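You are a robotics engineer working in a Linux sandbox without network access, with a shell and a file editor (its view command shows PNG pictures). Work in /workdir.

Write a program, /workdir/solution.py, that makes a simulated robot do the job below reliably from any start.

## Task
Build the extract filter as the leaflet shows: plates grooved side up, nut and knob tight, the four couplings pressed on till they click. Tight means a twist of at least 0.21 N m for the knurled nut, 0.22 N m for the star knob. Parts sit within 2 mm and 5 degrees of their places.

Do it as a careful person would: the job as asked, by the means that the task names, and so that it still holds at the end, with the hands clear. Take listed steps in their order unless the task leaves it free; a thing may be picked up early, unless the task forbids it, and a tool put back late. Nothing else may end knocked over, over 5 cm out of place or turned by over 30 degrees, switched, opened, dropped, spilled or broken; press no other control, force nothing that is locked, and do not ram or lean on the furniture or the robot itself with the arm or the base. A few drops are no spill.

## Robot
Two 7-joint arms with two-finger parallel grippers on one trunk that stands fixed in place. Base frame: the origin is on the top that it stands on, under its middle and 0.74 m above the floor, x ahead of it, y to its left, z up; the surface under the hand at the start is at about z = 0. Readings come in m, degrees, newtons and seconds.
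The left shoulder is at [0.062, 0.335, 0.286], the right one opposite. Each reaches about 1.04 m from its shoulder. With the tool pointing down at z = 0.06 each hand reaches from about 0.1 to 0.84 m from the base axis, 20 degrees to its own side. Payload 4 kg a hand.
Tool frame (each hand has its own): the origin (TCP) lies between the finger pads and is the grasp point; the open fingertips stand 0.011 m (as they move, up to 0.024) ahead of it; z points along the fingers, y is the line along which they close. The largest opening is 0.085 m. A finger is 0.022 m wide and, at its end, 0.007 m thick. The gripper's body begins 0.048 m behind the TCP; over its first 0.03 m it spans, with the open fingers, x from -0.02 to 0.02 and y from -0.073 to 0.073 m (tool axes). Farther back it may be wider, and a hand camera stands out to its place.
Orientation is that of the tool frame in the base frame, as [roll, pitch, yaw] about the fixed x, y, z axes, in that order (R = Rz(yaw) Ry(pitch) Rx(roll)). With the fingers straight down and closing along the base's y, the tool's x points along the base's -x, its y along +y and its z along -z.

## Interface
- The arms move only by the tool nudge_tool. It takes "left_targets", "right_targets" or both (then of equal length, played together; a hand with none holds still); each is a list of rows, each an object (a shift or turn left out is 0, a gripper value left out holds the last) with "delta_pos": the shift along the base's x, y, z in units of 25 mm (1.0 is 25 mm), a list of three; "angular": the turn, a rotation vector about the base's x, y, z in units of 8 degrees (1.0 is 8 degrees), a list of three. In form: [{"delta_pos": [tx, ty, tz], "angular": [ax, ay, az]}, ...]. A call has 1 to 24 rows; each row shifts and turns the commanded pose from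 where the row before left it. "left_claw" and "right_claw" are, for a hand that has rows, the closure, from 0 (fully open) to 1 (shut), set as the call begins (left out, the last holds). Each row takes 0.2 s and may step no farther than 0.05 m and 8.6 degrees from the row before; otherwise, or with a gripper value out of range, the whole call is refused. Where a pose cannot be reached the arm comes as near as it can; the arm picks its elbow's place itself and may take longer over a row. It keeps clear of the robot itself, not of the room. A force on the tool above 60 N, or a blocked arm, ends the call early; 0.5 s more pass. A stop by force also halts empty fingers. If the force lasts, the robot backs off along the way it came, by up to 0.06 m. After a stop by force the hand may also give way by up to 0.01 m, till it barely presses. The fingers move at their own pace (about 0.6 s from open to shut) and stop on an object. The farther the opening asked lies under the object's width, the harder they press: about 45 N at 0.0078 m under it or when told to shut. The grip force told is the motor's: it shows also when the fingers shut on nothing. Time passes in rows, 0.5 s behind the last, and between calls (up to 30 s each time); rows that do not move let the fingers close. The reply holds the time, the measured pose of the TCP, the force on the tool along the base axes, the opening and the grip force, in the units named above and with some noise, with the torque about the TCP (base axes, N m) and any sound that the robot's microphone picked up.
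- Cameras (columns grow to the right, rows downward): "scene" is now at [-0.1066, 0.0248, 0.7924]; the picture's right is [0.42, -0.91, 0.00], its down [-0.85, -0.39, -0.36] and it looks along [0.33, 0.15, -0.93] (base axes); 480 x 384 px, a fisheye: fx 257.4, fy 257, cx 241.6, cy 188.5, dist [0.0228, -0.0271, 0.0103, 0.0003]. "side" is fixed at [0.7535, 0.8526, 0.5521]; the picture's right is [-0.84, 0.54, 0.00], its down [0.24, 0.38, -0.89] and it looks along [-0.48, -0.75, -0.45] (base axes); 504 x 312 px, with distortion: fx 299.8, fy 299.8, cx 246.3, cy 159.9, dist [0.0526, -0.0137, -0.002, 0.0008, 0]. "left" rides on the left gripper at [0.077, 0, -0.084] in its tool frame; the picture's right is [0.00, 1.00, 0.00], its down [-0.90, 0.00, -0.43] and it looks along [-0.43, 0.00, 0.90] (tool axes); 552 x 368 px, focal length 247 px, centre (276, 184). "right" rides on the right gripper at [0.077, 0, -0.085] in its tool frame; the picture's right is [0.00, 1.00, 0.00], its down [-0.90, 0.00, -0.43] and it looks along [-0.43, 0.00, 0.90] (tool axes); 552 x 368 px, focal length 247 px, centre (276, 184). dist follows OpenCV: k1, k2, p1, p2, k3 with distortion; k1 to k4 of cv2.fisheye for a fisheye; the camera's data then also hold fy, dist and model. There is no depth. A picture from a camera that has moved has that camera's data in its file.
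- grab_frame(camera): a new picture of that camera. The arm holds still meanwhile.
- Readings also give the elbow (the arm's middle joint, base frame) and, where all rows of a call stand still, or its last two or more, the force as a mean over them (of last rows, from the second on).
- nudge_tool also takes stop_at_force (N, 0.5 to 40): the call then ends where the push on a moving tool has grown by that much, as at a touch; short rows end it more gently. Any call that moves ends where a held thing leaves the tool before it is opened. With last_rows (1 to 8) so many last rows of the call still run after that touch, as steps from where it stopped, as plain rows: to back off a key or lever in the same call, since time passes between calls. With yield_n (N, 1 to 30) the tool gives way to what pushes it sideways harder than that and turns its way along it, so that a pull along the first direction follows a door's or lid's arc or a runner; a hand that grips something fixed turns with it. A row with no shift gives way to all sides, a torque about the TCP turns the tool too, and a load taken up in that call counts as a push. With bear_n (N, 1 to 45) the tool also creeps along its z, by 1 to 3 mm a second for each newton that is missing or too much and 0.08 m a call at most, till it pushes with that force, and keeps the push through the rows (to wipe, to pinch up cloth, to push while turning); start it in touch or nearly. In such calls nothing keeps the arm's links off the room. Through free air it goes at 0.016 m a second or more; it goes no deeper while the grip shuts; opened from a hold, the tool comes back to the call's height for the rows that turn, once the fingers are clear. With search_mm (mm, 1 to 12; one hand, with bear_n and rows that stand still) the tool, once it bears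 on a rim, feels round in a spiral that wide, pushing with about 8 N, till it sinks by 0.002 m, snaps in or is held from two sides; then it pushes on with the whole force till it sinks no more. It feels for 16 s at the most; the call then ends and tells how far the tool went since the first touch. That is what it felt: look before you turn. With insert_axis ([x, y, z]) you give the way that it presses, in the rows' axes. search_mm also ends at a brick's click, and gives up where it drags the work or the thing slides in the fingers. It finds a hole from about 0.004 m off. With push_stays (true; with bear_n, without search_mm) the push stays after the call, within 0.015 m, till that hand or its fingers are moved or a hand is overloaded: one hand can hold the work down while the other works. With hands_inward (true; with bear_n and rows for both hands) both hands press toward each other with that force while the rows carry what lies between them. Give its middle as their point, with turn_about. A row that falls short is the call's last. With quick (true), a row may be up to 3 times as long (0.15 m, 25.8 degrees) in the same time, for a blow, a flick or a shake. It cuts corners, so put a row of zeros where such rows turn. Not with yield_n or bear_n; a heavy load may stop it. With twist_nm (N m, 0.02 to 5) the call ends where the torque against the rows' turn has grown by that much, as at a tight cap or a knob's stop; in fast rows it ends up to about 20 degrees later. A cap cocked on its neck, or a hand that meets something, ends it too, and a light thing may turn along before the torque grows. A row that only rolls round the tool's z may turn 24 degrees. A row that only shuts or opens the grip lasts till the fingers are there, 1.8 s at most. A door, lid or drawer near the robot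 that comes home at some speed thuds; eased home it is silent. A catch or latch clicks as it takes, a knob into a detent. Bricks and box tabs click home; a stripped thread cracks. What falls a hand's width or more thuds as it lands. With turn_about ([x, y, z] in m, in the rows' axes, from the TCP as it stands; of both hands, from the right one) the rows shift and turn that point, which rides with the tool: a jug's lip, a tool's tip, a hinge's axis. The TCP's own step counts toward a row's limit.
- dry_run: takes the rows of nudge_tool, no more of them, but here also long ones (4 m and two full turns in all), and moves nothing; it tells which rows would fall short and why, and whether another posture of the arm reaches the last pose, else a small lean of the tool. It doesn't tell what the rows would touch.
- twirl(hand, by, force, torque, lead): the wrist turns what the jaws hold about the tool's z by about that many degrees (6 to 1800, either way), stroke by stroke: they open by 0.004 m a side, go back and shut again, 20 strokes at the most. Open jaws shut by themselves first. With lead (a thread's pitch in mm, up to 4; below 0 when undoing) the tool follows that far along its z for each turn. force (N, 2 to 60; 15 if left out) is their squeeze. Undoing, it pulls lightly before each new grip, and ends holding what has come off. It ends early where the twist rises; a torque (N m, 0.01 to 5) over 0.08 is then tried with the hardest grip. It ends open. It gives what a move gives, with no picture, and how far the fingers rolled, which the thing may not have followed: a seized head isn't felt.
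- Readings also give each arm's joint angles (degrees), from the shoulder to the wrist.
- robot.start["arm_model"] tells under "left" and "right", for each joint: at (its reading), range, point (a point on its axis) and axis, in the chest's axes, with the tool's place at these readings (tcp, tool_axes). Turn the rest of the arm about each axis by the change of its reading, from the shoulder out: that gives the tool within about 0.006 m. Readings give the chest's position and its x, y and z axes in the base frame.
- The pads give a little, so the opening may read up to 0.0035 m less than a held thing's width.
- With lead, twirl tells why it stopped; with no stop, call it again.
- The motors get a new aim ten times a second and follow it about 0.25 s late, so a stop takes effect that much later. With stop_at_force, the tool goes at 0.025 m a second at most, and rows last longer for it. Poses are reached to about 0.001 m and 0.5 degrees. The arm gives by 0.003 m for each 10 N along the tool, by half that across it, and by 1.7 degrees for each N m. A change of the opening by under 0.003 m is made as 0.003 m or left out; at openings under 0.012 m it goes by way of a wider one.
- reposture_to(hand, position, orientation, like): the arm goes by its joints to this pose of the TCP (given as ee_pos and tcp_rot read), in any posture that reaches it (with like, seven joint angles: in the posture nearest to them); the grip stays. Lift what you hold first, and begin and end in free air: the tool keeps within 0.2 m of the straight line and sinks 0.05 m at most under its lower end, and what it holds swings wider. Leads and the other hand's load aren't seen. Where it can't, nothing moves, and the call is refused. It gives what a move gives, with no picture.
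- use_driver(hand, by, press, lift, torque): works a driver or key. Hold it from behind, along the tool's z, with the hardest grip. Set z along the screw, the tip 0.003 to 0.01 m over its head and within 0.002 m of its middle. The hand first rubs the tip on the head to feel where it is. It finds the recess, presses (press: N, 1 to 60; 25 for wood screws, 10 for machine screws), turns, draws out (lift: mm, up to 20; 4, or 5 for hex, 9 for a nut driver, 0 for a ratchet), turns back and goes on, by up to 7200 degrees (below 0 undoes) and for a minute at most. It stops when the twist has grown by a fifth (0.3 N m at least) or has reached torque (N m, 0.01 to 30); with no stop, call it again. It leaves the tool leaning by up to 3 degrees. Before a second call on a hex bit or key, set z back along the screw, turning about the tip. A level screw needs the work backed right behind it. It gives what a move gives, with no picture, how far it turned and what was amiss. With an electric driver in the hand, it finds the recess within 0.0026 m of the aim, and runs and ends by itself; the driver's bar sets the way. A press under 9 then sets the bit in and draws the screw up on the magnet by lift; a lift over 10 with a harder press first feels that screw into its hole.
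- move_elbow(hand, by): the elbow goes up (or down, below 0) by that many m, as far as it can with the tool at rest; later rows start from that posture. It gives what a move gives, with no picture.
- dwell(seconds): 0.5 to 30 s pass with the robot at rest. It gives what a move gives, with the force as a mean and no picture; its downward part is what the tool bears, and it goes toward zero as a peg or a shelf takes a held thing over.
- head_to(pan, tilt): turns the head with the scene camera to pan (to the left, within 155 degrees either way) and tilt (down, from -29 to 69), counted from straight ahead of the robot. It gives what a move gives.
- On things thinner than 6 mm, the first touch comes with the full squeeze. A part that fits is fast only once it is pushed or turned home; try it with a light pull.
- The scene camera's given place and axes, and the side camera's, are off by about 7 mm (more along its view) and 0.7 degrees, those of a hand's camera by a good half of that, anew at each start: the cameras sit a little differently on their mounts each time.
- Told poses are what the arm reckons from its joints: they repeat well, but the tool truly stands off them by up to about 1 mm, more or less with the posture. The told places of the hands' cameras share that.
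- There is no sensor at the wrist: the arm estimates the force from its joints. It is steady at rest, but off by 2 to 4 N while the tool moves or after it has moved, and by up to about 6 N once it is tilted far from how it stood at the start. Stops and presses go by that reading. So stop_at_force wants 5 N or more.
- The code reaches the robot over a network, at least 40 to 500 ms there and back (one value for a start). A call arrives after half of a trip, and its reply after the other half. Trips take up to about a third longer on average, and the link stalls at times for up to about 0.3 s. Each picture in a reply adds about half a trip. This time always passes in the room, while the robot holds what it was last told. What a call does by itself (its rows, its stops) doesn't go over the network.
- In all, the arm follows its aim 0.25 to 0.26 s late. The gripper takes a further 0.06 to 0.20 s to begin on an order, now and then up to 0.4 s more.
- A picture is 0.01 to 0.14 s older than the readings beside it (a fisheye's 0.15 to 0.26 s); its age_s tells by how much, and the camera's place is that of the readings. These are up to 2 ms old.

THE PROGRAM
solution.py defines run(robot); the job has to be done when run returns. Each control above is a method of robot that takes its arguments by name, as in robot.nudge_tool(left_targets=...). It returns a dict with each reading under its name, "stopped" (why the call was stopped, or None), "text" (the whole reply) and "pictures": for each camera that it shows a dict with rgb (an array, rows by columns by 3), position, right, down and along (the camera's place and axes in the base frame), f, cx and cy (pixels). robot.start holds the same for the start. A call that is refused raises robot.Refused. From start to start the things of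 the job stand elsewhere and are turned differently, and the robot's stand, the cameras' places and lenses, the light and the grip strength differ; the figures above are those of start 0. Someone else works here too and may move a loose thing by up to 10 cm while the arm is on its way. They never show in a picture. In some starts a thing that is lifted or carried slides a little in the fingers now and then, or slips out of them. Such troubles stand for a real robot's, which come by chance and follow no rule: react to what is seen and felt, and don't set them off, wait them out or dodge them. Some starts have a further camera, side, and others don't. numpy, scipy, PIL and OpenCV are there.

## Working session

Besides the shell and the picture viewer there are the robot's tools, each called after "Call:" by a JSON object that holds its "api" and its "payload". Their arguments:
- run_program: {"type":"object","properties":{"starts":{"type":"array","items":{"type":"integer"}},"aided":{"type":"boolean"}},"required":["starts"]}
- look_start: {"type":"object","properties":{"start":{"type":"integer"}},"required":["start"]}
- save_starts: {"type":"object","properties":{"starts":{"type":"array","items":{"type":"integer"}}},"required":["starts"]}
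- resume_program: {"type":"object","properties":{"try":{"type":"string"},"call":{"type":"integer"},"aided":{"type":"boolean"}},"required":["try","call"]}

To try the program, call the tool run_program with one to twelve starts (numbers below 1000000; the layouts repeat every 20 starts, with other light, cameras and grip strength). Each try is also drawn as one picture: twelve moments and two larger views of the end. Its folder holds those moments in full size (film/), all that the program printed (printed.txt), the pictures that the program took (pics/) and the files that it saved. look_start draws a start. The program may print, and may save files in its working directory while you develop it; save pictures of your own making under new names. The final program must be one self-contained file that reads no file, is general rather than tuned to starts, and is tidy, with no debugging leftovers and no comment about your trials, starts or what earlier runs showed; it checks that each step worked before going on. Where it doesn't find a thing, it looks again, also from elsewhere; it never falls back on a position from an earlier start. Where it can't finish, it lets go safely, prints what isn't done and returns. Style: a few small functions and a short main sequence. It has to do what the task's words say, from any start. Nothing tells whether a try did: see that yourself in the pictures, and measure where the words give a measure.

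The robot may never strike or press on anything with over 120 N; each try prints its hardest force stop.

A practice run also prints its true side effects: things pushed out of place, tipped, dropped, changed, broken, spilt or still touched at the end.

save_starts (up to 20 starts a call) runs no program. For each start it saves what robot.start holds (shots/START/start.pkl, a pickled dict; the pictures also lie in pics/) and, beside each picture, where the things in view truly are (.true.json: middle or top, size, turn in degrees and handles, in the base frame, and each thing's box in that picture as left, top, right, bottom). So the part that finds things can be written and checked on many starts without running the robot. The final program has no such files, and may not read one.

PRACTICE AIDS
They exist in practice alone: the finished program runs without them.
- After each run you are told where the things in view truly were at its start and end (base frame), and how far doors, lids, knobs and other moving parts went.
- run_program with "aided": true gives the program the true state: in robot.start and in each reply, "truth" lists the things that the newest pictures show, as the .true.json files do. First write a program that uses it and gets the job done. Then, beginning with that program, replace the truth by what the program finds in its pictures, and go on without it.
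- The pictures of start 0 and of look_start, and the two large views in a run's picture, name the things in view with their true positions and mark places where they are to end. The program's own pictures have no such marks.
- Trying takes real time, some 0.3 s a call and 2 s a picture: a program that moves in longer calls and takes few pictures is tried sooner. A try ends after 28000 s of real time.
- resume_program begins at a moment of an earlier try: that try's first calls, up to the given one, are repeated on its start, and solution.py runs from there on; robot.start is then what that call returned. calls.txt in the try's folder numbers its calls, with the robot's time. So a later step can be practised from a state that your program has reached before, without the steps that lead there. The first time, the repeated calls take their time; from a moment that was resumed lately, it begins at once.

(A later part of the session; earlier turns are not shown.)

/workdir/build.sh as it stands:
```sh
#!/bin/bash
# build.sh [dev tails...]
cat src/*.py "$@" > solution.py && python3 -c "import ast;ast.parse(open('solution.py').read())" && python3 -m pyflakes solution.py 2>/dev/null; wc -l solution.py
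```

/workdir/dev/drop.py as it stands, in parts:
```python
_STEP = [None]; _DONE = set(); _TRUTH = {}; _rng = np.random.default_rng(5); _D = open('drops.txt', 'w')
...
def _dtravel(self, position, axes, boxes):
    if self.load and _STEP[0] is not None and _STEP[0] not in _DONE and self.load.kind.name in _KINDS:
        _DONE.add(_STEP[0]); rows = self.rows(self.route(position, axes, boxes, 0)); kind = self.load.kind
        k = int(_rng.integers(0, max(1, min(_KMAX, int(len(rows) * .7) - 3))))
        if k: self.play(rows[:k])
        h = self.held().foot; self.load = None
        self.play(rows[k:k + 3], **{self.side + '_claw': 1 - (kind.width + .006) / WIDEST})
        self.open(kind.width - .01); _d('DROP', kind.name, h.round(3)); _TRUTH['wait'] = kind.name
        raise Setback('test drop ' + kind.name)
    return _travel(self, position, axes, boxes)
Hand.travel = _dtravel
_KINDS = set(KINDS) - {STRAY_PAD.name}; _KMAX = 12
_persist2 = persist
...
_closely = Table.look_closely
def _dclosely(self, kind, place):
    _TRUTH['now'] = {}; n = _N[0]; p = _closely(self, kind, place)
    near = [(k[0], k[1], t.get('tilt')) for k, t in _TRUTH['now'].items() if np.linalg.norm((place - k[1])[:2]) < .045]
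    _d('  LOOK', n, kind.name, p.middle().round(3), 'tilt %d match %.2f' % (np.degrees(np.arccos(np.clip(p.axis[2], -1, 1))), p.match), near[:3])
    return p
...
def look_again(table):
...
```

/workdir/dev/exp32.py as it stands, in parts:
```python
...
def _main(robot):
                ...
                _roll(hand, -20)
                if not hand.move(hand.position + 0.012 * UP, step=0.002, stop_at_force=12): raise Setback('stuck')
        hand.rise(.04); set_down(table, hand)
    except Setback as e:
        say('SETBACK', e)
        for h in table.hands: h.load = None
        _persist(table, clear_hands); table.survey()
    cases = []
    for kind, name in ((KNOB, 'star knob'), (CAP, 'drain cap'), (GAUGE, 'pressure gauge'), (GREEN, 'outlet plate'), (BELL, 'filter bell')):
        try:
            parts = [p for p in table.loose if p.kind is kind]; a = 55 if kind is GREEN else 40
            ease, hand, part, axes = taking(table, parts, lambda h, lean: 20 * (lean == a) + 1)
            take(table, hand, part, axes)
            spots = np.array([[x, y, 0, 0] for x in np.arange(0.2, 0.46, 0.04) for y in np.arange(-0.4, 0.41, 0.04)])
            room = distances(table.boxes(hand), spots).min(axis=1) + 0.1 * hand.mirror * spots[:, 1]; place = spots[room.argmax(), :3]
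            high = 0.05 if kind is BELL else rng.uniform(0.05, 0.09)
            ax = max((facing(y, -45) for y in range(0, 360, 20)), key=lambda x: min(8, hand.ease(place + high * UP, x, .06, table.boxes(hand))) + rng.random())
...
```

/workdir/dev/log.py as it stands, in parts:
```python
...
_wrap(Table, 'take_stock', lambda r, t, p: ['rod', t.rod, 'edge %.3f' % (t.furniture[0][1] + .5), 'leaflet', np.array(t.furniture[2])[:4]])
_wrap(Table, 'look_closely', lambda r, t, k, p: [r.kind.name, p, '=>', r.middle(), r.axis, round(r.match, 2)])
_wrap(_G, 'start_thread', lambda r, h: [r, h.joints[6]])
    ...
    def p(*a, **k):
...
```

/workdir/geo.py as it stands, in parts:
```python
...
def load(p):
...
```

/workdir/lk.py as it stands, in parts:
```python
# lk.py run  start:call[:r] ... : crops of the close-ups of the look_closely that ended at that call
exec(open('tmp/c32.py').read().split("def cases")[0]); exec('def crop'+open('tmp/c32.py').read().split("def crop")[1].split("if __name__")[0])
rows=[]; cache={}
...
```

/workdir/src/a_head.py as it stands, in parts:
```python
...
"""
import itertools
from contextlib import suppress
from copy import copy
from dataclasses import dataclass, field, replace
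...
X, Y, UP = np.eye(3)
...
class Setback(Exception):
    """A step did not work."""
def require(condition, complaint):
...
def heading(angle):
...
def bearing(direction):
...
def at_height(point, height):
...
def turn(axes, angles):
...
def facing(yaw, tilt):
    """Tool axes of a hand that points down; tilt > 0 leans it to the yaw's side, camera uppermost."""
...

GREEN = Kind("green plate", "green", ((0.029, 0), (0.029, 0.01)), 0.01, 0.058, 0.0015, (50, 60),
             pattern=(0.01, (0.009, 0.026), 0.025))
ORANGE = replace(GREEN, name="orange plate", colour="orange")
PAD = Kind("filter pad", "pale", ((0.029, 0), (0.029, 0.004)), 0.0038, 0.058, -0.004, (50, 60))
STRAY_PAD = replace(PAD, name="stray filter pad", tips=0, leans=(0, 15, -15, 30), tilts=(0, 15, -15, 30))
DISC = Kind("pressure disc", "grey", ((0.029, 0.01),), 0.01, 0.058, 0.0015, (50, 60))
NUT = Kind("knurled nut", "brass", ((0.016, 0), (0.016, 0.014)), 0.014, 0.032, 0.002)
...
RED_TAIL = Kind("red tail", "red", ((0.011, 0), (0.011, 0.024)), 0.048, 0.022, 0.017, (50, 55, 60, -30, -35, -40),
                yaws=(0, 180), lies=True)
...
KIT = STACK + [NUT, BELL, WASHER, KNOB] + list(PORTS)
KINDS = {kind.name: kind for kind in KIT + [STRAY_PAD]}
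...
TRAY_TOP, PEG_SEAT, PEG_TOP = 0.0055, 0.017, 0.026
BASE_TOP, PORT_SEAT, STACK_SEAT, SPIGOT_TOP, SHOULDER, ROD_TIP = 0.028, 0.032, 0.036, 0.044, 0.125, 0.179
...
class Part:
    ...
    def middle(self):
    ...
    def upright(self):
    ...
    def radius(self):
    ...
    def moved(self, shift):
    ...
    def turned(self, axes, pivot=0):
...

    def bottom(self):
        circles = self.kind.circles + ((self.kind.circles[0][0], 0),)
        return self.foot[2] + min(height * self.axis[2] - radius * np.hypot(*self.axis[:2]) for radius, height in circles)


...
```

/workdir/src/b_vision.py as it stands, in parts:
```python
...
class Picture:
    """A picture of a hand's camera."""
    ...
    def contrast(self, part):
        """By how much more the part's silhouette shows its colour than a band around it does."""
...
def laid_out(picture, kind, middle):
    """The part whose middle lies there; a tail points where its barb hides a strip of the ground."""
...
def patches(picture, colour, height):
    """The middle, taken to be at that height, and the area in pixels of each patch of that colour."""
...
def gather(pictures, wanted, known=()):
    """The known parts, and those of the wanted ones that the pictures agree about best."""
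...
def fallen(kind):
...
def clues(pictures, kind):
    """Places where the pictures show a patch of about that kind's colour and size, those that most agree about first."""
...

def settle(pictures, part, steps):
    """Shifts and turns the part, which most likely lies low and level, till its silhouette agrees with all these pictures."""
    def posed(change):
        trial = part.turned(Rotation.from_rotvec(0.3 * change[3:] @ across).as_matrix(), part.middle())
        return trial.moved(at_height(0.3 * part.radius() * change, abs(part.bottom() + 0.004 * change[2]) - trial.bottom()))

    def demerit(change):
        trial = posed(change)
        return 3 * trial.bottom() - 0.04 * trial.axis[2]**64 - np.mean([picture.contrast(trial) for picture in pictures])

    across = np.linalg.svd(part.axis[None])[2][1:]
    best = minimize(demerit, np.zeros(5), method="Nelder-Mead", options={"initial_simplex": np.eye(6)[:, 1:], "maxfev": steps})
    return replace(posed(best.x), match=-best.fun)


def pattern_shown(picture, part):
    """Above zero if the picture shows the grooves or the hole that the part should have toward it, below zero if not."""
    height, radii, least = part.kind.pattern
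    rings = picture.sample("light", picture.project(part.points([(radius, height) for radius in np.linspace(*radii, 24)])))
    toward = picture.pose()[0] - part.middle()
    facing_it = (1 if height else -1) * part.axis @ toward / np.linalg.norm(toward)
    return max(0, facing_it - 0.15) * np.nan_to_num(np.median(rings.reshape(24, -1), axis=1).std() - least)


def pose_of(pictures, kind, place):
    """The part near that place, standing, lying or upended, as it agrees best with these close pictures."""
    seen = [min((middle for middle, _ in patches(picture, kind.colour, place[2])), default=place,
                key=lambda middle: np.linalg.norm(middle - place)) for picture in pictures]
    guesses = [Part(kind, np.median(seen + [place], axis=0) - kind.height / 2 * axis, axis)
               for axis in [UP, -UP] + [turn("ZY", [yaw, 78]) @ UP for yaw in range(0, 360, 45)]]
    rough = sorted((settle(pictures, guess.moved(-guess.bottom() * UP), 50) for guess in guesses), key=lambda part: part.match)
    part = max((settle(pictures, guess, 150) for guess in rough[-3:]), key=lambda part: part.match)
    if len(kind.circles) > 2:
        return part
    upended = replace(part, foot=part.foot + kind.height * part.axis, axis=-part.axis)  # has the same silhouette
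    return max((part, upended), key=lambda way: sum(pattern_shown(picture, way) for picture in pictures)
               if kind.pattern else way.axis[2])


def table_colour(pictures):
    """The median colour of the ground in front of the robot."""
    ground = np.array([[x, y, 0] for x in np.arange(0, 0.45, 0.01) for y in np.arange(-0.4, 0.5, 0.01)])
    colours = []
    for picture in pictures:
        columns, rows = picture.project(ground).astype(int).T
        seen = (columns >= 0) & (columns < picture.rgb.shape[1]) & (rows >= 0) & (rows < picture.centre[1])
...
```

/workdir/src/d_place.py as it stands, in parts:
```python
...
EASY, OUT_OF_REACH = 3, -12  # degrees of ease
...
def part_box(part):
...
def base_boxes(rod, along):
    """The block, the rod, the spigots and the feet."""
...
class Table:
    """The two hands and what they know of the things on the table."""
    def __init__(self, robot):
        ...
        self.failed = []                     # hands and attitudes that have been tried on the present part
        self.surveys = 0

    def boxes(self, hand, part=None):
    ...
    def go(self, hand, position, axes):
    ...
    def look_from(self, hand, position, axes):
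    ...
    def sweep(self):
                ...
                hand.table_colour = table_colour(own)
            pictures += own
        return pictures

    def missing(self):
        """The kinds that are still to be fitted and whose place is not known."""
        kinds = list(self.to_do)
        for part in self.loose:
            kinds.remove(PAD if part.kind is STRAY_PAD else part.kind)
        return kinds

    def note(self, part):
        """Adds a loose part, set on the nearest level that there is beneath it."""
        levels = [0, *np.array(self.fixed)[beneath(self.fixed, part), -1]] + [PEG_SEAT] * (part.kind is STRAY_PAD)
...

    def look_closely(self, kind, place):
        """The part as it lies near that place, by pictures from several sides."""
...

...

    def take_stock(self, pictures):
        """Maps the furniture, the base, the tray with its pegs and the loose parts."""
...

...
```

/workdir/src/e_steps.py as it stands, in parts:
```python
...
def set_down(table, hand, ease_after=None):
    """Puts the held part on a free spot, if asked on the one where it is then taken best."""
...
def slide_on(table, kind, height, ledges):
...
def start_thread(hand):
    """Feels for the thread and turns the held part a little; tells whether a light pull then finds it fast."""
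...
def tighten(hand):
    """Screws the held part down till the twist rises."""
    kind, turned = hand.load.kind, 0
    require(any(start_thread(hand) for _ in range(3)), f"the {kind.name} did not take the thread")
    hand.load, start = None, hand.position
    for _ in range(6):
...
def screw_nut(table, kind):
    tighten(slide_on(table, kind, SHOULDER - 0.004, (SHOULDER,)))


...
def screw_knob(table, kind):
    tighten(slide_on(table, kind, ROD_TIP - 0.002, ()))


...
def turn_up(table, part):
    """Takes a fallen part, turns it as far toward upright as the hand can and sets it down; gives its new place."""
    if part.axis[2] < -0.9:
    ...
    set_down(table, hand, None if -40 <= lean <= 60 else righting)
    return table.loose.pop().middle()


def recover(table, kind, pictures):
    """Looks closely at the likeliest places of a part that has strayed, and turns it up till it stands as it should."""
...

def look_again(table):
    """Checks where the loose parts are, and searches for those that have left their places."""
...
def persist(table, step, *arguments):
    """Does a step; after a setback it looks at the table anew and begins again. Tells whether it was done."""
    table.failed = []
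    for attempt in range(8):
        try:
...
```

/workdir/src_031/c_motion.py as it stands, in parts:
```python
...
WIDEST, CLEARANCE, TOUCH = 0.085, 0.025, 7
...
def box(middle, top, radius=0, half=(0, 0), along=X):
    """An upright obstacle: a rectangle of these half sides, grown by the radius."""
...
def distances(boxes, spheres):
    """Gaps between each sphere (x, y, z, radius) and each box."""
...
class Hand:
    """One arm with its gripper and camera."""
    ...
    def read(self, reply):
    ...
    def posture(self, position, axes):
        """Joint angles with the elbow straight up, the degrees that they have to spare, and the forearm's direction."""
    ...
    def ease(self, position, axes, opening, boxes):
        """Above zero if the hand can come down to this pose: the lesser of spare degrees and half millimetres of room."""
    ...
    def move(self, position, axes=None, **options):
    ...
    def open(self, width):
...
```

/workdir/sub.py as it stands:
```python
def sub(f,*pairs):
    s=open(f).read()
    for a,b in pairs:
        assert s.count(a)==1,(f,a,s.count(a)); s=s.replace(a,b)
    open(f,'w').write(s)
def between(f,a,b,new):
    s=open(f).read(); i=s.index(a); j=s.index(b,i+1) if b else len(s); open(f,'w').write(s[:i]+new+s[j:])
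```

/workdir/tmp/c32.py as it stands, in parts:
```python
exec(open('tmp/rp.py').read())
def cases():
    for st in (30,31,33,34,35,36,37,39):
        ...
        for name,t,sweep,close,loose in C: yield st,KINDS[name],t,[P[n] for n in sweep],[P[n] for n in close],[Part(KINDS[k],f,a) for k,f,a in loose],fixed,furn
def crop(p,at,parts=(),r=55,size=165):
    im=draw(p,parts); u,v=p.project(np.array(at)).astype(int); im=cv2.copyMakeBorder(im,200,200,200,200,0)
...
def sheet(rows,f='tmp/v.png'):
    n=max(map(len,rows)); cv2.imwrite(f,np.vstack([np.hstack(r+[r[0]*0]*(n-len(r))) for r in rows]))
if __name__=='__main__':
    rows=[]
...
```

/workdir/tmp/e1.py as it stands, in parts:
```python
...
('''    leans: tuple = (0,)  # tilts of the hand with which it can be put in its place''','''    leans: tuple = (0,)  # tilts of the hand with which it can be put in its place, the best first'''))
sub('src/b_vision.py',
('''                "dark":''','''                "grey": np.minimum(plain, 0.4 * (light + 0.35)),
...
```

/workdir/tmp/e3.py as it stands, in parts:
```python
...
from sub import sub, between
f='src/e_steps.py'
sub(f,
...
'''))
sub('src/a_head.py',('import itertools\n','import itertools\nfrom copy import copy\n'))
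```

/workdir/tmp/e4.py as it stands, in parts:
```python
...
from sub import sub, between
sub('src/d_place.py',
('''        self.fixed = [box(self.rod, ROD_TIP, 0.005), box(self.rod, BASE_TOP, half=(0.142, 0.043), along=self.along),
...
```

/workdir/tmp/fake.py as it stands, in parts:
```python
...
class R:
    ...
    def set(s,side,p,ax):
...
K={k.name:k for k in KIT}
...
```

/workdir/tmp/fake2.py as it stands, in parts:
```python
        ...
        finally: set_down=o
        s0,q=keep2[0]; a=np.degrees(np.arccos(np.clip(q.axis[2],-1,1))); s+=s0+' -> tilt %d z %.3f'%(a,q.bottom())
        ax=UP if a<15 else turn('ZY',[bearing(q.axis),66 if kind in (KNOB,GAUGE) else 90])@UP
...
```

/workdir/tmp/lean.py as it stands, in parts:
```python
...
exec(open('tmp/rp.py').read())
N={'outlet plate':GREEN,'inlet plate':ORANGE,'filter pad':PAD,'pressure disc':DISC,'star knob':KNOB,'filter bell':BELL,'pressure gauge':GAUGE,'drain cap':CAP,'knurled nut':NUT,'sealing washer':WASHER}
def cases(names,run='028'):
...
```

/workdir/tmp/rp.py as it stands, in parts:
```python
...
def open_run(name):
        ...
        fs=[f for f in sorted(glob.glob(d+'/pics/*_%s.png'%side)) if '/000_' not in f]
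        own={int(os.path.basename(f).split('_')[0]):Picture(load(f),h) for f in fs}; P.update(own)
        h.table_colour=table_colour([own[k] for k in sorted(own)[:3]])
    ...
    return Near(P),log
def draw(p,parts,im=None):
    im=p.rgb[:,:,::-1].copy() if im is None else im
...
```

```bash
cd /workdir; cp -r src src_033; python3 - <<'E'
from sub import *
between('src/b_vision.py','def settle','def pattern_shown','''def agreement(pictures, part, boxes):
    """How well the pictures show the part's silhouette; less if it floats, leans or runs into a box."""
    core = 0.8 * min(part.radius(), part.kind.height / 2)
    spine = np.array([[*part.foot + height * part.axis, core] for height in (core, part.kind.height - core)])
    return (np.mean([picture.contrast(part) for picture in pictures]) - 3 * part.bottom() + 0.04 * part.axis[2]**64
            + 10 * min(0, distances(boxes, spine).min()))


def settle(pictures, part, boxes):
    """Shifts and turns the part till it agrees best with these pictures."""
    def posed(change):
        trial = part.turned(Rotation.from_rotvec(0.3 * change[3:] @ across).as_matrix(), part.middle())
        return trial.moved(at_height(0.3 * part.radius() * change, abs(0.004 * change[2]) - trial.bottom()))

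    across = np.linalg.svd(part.axis[None])[2][1:]
    best = minimize(lambda change: -agreement(pictures, posed(change), boxes), np.zeros(5), method="Nelder-Mead",
                    options={"initial_simplex": np.eye(6)[:, 1:], "maxfev": 180})
    return replace(posed(best.x), match=-best.fun)


''')
between('src/b_vision.py','def pose_of','def table_colour','''def pose_of(pictures, guess, boxes):
    """The part near the guessed one, standing, lying or upended, as it agrees best with these pictures."""
    def best_placed(way):
        steps = 0.7 * way.radius() * np.arange(-2, 3)
        trials = [way.moved(at_height(place - way.middle() + [x, y, 0], -way.bottom())) for x in steps for y in steps]
        return max((replace(trial, match=agreement(pictures, trial, boxes)) for trial in trials), key=lambda part: part.match)

    kind, place = guess.kind, guess.middle()
    place = np.median([place] + [min((middle for middle, _ in patches(picture, kind.colour, place[2])), default=place,
                                     key=lambda middle: np.linalg.norm(middle - place)) for picture in pictures], axis=0)
    axes = [UP, -UP] + [turn("ZY", [yaw, 80]) @ UP for yaw in range(0, 360, 30)]
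    rough = sorted((best_placed(Part(kind, place, axis)) for axis in axes), key=lambda part: part.match)
    part = max((settle(pictures, trial, boxes) for trial in rough[-5:]), key=lambda part: part.match)
    if len(kind.circles) > 2:
        return part
    return max((part, part.upended()), key=lambda way: sum(pattern_shown(picture, way) for picture in pictures)
               if kind.pattern else way.axis @ guess.axis)  # both have the same silhouette


''')
sub('src/a_head.py',('''    def bottom(self):''','''    def upended(self):
        return replace(self, foot=self.foot + self.kind.height * self.axis, axis=-self.axis)

    def bottom(self):'''))
E
cat > tmp/c35.py <<'E'
exec(open('tmp/c32.py').read().split("def cases")[0]); exec('def crop'+open('tmp/c32.py').read().split("def crop")[1].split("if __name__")[0])
from multiprocessing import Pool
import time
f=lambda s:np.array(s.split(),float)
TN={'green plate':'outlet plate','orange plate':'inlet plate','bell':'filter bell','gauge':'pressure gauge'}
def one(st):
    cv2.setNumThreads(1)
    P,log=open_run('033_start%d'%st); out=[]; rod=f(re.findall(r'take_stock rod \[(.*?)\]',log)[-1]); al=heading(float(re.findall(r'calibrate \w+ \[.*?\] \[.*?\] (\S+)',log)[-1]))
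    B=base_boxes(rod,al)+[box(rod,.11,.029)]; seen={}
    for l in open('runs/033_start%d/drops.txt'%st):
        m=re.match(r'(\d+) +LOOK (\d+) (.*?) \[(.*?)\] tilt (\d+) match (\S+) (.*)',l)
        if not m or m[1]==m[2]: continue
        n,n0=int(m[1]),int(m[2]); name=m[3]; k=fallen(KINDS[name.replace('stray ','')]); tr=[t for t in eval(m[7]) if t[0]==TN.get(name,name.replace('stray ',''))]
        if not tr and (float(m[6])<.4 and not ALL): continue
        place=f(re.search(r'\n%d look_closely .*? \[(.*?)\]'%n,log)[1]); key=(name,tuple(place[:2].round(2))); seen[key]=seen.get(key,0)+1
        if seen[key]>1 or (ONLY and not any(o in name for o in ONLY)): continue
        C=[P[i] for i in sorted(P) if n0<i<=n]
        if len(C)<2: continue
        g=Part(k,place); g=g.moved(place-g.middle()); t0=time.time(); q=pose_of(C,g,B); c=q.foot+q.axis*k.height/2
        out.append((st,n,name,int(m[5]),float(m[6]),int(np.degrees(np.arccos(np.clip(q.axis[2],-1,1)))),round(q.match,2),tr and (tr[0][2],int(1000*np.linalg.norm(c-tr[0][1]))),int(1000*np.linalg.norm(q.middle()-f(m[4]))),round(time.time()-t0),crop(C[0],q.middle(),[q],r=170 if 'bell' in name else 60,size=120)))
    return out
ONLY=sys.argv[1:]; ALL=0
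with Pool(8) as p: R=sum(p.map(one,[28,31,33,34,35,36,37,39]),[])
pickle.dump(R,open('tmp/R.pkl','wb')); odd=[r for r in R if abs(r[3]-r[5])>12 or r[8]>5 or (r[7] and (abs(r[7][0]-r[5])>14 and not any(w in r[2] for w in ('pad','nut','washer','disc')) or r[7][1]>6))]
print(len(R),'cases; max time',max(r[9] for r in R))
for r in odd: print(*r[:9])
sheet([[r[10] for r in odd[i:i+8]] for i in range(0,len(odd),8)])
E
nproc; time python3 tmp/c35.py
```

```text
Shell command timed out.
Tool interaction exceeded 880.0 seconds.
```

```bash

```

```text
(no output)
```

```bash
cd /workdir; pkill -f c35.py; nproc; free -g | head -2; ls runs/033_start31/pics | wc -l; ls src_033; grep -n "def agreement" src/b_vision.py
```

```text
2
               total        used        free      shared  buff/cache   available
Mem:               3           0           3           0           0           3
1292
a_head.py
b_vision.py
c_motion.py
d_place.py
e_steps.py
212:def agreement(pictures, part, boxes):
```

```bash
cd /workdir; python3 - <<'E'
from sub import *
between('tmp/rp.py',"        own={int(os.path","def draw","""        P.update({int(os.path.basename(f).split('_')[0]):(f,h) for f in fs})
        h.table_colour=table_colour([Picture(load(f),h) for f in fs[:3]])
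    grabs=[int(l.split()[0]) for l in open(d+'/calls.txt') if 'grab_frame' in l]
    P=dict(zip(grabs[-len(P):],[P[k] for k in sorted(P)]))
    class Near(dict):
        def __getitem__(s,n): f,h=s.get(max(k for k in s if k<=n)); return Picture(load(f),h)
    return Near(P),log
""")
sub('tmp/c35.py',("Pool(8)","Pool(2)"))
E
export OMP_NUM_THREADS=1 OPENBLAS_NUM_THREADS=1; time timeout 500 python3 tmp/c35.py bell
```

```text
32 cases; max time 4
34 1648 bell 134 0.51 89 0.8 [] 76
34 1729 bell 29 0.56 23 0.4 [] 18
34 1788 bell 146 0.5 89 0.77 (90, 1) 72
34 1913 bell 138 0.51 89 0.77 (90, 1) 72
34 1978 bell 26 0.51 89 0.77 (90, 0) 106
35 1140 bell 174 0.6 40 0.52 [] 52
35 1678 bell 82 0.46 0 0.77 [] 135
35 1725 bell 143 0.66 0 0.8 (0, 0) 63
35 1777 bell 144 0.67 1 0.78 [] 66
37 2156 bell 40 0.49 89 0.77 [] 136
37 2258 bell 33 0.47 86 0.71 [] 76
37 2367 bell 42 0.47 88 0.72 [] 80
39 1210 bell 31 0.56 89 0.69 (90, 1) 109
39 1284 bell 150 0.56 89 0.63 (90, 11) 10
39 1550 bell 32 0.58 89 0.62 (90, 7) 71
39 1618 bell 28 0.56 89 0.68 [] 103
real	1m12.181s
user	2m4.185s
sys	0m0.462s
```

View /workdir/tmp/v.png

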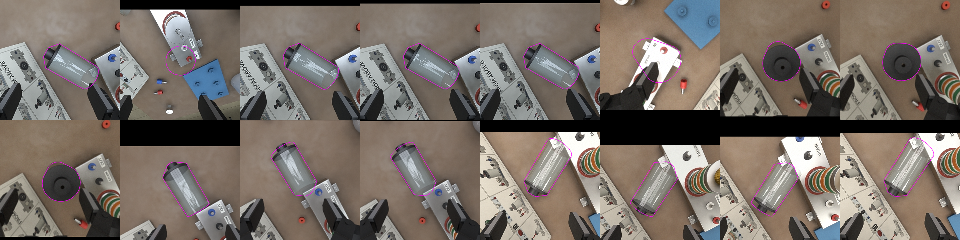

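```bash
cd /workdir; export OMP_NUM_THREADS=1 OPENBLAS_NUM_THREADS=1; cp tmp/v.png tmp/v0.png; time timeout 550 python3 tmp/c35.py knob gauge cap nut washer
```

```text
71 cases; max time 4
28 2090 gauge 176 0.64 179 0.34 [] 33
31 1125 knurled nut 81 0.43 86 0.43 [] 6
37 1770 knurled nut 87 0.42 66 0.46 [] 16
real	2m5.816s
user	3m57.515s
sys	0m0.737s
```

```bash
cd /workdir; export OMP_NUM_THREADS=1 OPENBLAS_NUM_THREADS=1; cat > tmp/c36.py <<'E'
import pickle,collections
R=pickle.load(open('tmp/R.pkl','rb')); D=collections.defaultdict(list)
for r in R: D[r[2]].append('%.2f%s'%(r[6],'' if r[7] else '?'))
for k,v in D.items(): print(k,*sorted(v)[:12])
E
python3 tmp/c36.py;  time timeout 560 python3 tmp/c35.py plate disc pad; python3 tmp/c36.py
```

```text
knurled nut 0.43? 0.46? 0.85 0.85 0.88 0.92 0.92 0.92? 0.93 0.93?
sealing washer 0.96? 0.97 0.97 0.97 0.97? 0.98 0.98 0.99
star knob 0.81? 0.82 0.82 0.82? 0.83 0.83 0.83 0.83? 0.84 0.85? 0.86 0.86
gauge 0.34? 0.71 0.71? 0.72? 0.74 0.77 0.78 0.79? 0.80? 0.81? 0.82? 0.82?
drain cap 0.57? 0.70? 0.70? 0.84? 0.86? 0.89? 0.90? 0.90? 0.91? 0.92? 0.92? 0.92?
96 cases; max time 4
33 603 filter pad 26 0.82 6 0.77 (24, 11) 12
green plate 0.82 0.83 0.93 0.93 0.96 0.98 0.98 0.98 0.99 0.99 0.99 0.99
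filter pad 0.77 0.86 0.92 0.93 0.93 0.93 0.93 0.93 0.93 0.94 0.94 0.94
orange plate 0.82 0.94 0.96 0.97 0.98 0.99 1.00 1.00 1.00 1.00 1.00 1.00
pressure disc 0.99? 0.99? 0.99? 1.00 1.00 1.00 1.00 1.01 1.01
real	2m52.815s
user	5m36.732s
sys	0m0.959s
```

```bash
cd /workdir; python3 - <<'E'
from sub import *
sub('src/b_vision.py',('''    axes = [UP, -UP] + [turn("ZY", [yaw, 80]) @ UP for yaw in range(0, 360, 30)]
''','''    axes = [turn("ZY", [yaw, tilt]) @ UP for tilt, step in ((0, 360), (25, 60), (80, 30), (180, 360)) for yaw in range(0, 360, step)]
'''))
sub('src/a_head.py',("import itertools\n","import itertools\nfrom collections import Counter\n"))
between('src/d_place.py','    def missing','    def note','''    def missing(self):
        """The kinds that are still to be fitted and whose place is not known."""
        return list((Counter(self.to_do) - Counter(PAD if part.kind is STRAY_PAD else part.kind for part in self.loose)).elements())

    def taken_up(self):
        """Boxes in which no stray part can lie."""
        return [thing for thing in self.fixed + self.furniture if thing[-1] > PEG_TOP] + [part_box(part) for part in self.loose]

''')
between('src/d_place.py','    def look_closely','    def take_stock','''    def look_closely(self, guess):
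        """The part as it lies near the guessed place, by pictures from several sides."""
        def views(hand):
            boxes, poses = self.boxes(hand), []
            for yaw in range(0, 360, 60):
                ways = [(at_height(place + back * heading(yaw), size + height), facing(yaw, tilt))
                        for back, height, tilt in ((0.04, 0.04, 15), (0, 0.06, 0), (0, 0.14, -10))]
                poses += [way for way in ways if hand.ease(*way, WIDEST, boxes) > EASY][:1]
            return hand, sorted(poses, key=lambda pose: hand.posture(*pose)[0][6])

        place, size = guess.middle(), max(guess.kind.height, guess.kind.width)
        hand, poses = max(map(views, self.hands), key=lambda way: len(way[1]) + 5 * way[0].mirror * place[1])
        pictures = [self.look_from(hand, *pose) for pose in poses]
        from_afar = sorted(self.overview, key=lambda picture: -picture.contrast(guess))
        return pose_of((pictures + from_afar)[:max(2, len(pictures))], guess, self.taken_up())

''')
sub('src/d_place.py',("        self.surveys = 0\n","        self.searched = []                   # kinds, with places where they have been sought in vain\n        self.surveys, self.overview = 0, []\n"),
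("""            pictures += own
        return pictures""","""            pictures += own
        self.overview = list(pictures)
        return pictures"""))
between('src/e_steps.py','def recover','def look_again','''def stand_up(table, guess):
    """Looks closely at a part and turns it up till it stands as it should; tells whether it then does."""
    for _ in range(5):
        part = table.look_closely(replace(guess, kind=fallen(guess.kind)))
        if part.match < 0.55:
            break
        if part.upright():
            table.note(Part(KINDS[part.kind.name], part.foot))
            return True
        guess = turn_up(table, part)
    return False


def recover(table, kind):
    """Seeks a part that has strayed at the likeliest places that are left."""
    standing = [part.middle() for part in gather(table.overview, [kind], table.loose)[len(table.loose):]]
    places = standing + clues(table.overview, kind)
    for _ in range(3):
        ruled_out = table.taken_up() + [box(place, 0, 0.03) for sought, place in table.searched if sought is kind]
        places = [place for place in places if abs(place - table.rod)[0] < 0.4 and abs(place - table.rod)[1] < 0.58
                  and distances(ruled_out, np.array([[*place[:2], -1, 0]])).min() > 0]
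        if not places or stand_up(table, laid_out(None, fallen(kind), places[0])):
            return
        table.searched.append((kind, places[0]))


''')
sub('src/e_steps.py',("            recover(table, kind, pictures)","            recover(table, kind)"),("    table.failed = []\n    for attempt","    table.failed, table.searched = [], []\n    for attempt"),
("sets it down; gives its new place.","sets it down; gives it as it was let go."),("    return table.loose.pop().middle()","    return table.loose.pop()"),
('''    kind, turned = hand.load.kind, 0
    require(any(start_thread(hand) for _ in range(3)), f"the {kind.name} did not take the thread")
''','''    kind, turned = hand.load.kind, 0
'''),
('''    tighten(slide_on(table, kind, SHOULDER - 0.004, (SHOULDER,)))
''','''    hand = slide_on(table, kind, SHOULDER - 0.004, (SHOULDER,))
    if not any(start_thread(hand) for _ in range(3)):  # it looks alike from both sides, but takes the thread from one
        hand.move(at_height(hand.position, ROD_TIP + 0.05))
        set_down(table, hand)
        stand_up(table, turn_up(table, table.loose.pop().upended()))
        raise Setback("the nut did not take the thread")
    tighten(hand)
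'''),
('''    tighten(slide_on(table, kind, ROD_TIP - 0.002, ()))
''','''    hand = slide_on(table, kind, ROD_TIP - 0.002, ())
    require(any(start_thread(hand) for _ in range(3)), "the knob did not take the thread")
    tighten(hand)
'''))
E
grep -n "laid_out" src/*.py; sed -n '/^def laid_out/,/^def patches/p' src/b_vision.py | head -8
```

```text
src/b_vision.py:110:def laid_out(picture, kind, middle):
src/b_vision.py:144:        part = laid_out(picture, kind, middle)
src/b_vision.py:148:                laid = laid_out(picture, kind, part.middle())
src/b_vision.py:206:            part = laid_out(picture, model, middle)
src/e_steps.py:67:        seen = fit(picture, laid_out(picture, kind, seen.middle()))
src/e_steps.py:376:        if not places or stand_up(table, laid_out(None, fallen(kind), places[0])):
def laid_out(picture, kind, middle):
    """The part whose middle lies there; a tail points where its barb hides a strip of the ground."""
    if not kind.lies:
        part = Part(kind, np.zeros(3))
        return part.moved(middle - part.middle())
    directions = np.array([heading(angle) for angle in range(0, 360, 5)])

    def hidden(aside):
```

```bash
cd /workdir; python3 - <<'E'
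from sub import *
sub('src/b_vision.py',('''def laid_out(picture, kind, middle):''','''def standing(kind, middle):
    part = Part(kind, np.zeros(3))
    return part.moved(middle - part.middle())


def laid_out(picture, kind, middle):'''),('''        part = Part(kind, np.zeros(3))
        return part.moved(middle - part.middle())
    directions''','''        return standing(kind, middle)
    directions'''),("            part = laid_out(picture, model, middle)\n            if 0.25","            part = standing(model, middle)\n            if 0.25"))
sub('src/e_steps.py',("laid_out(None, fallen(kind), places[0])","standing(fallen(kind), places[0])"),
("""    standing = [part.middle() for part in gather(table.overview, [kind], table.loose)[len(table.loose):]]
    places = standing + clues(table.overview, kind)
""","""    sighted = gather(table.overview, [kind], table.loose)[len(table.loose):]
    places = [part.middle() for part in sighted] + clues(table.overview, kind)
"""))
sub('dev/log.py',("lambda r, t, k, p: [r.kind.name, p, '=>'","lambda r, t, g: [r.kind.name, g.middle(), '=>'"))
sub('dev/drop.py',("def _dclosely(self, kind, place):\n","def _dclosely(self, guess):\n    kind, place = guess.kind, guess.middle()\n"),("_closely(self, kind, place)","_closely(self, guess)"),
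("_STEP[0] not in _DONE and self.load.kind.name in _KINDS:\n        _DONE.add(_STEP[0]);","_STEP[0] not in _DONE and self.load.kind.name in _KINDS:\n        _DONE.add(_STEP[0]); _KINDS.discard(self.load.kind.name);"),
("_KINDS = set(KINDS) - {STRAY_PAD.name};","_KINDS = set(KINDS) - {STRAY_PAD.name, ORANGE.name, DISC.name, RED_TAIL.name};"))
sub('tmp/fake2.py',("q=keep2[0]","q=keep2[0]"))
E
cat >> tmp/fake2.py <<'E'
# nut that does not take the thread
table=t; start_thread=lambda h:False; Table.look_closely=lambda s,g:replace(g,axis=UP if g.axis[2]>.9 else turn('ZY',[bearing(g.axis),90])@UP,match=1); Table.look_closely
try: screw_nut(t,NUT)
except Setback as e: print(e,[(p.foot.round(3),p.axis.round(2)) for p in t.loose if p.kind is NUT], t.missing())
E
export OMP_NUM_THREADS=1 OPENBLAS_NUM_THREADS=1; ./build.sh dev/log.py; timeout 200 python3 tmp/fake.py 30; timeout 300 python3 tmp/fake2.py 30 | tail -2; timeout 100 python3 - <<'E'
exec(open('tmp/rp.py').read())
import pickle
P,log=open_run('033_start33'); K=sorted(P); f=lambda s:np.array(s.split(),float)
class R: start=pickle.load(open('shots/13/start.pkl','rb'))
t=Table(R); t.rod=f(re.findall(r'take_stock rod \[(.*?)\]',log)[-1]); t.along=heading(float(re.findall(r'calibrate \w+ \[.*?\] \[.*?\] (\S+)',log)[-1]))
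t.take_stock([P[k] for k in K[:6]]); t.to_do=KIT[11:]; t.loose=[p for p in t.loose if p.kind in t.to_do]
S=[P[k] for k in K if 1038<k<=1066]; print(len(S)); t.overview=S; Table.sweep=lambda s:S; Table.look_from=lambda s,h,*p:1/0; Hand.ease=lambda *a:0
look_again(t); print(t.missing(),[(p.kind.name,p.foot) for p in t.loose if p.kind is NUT],t.searched)
E
```

```text
1337 solution.py
30 ok 411 calls 0 log errors
sealing washer 90: lean 60 -> tilt 0 z 0.000
the nut did not take the thread [(array([ 0.4, -0.4,  0. ]), array([0., 0., 1.]))] []
6
[] [('knurled nut', array([ 0.4031, -0.0907,  0.    ]))] []
```

```bash
cd /workdir; ./build.sh dev/log.py dev/drop.py; python3 -c "
import os; os.chdir('tmp'); exec(open('../solution.py').read())"
```

```text
1384 solution.py
```

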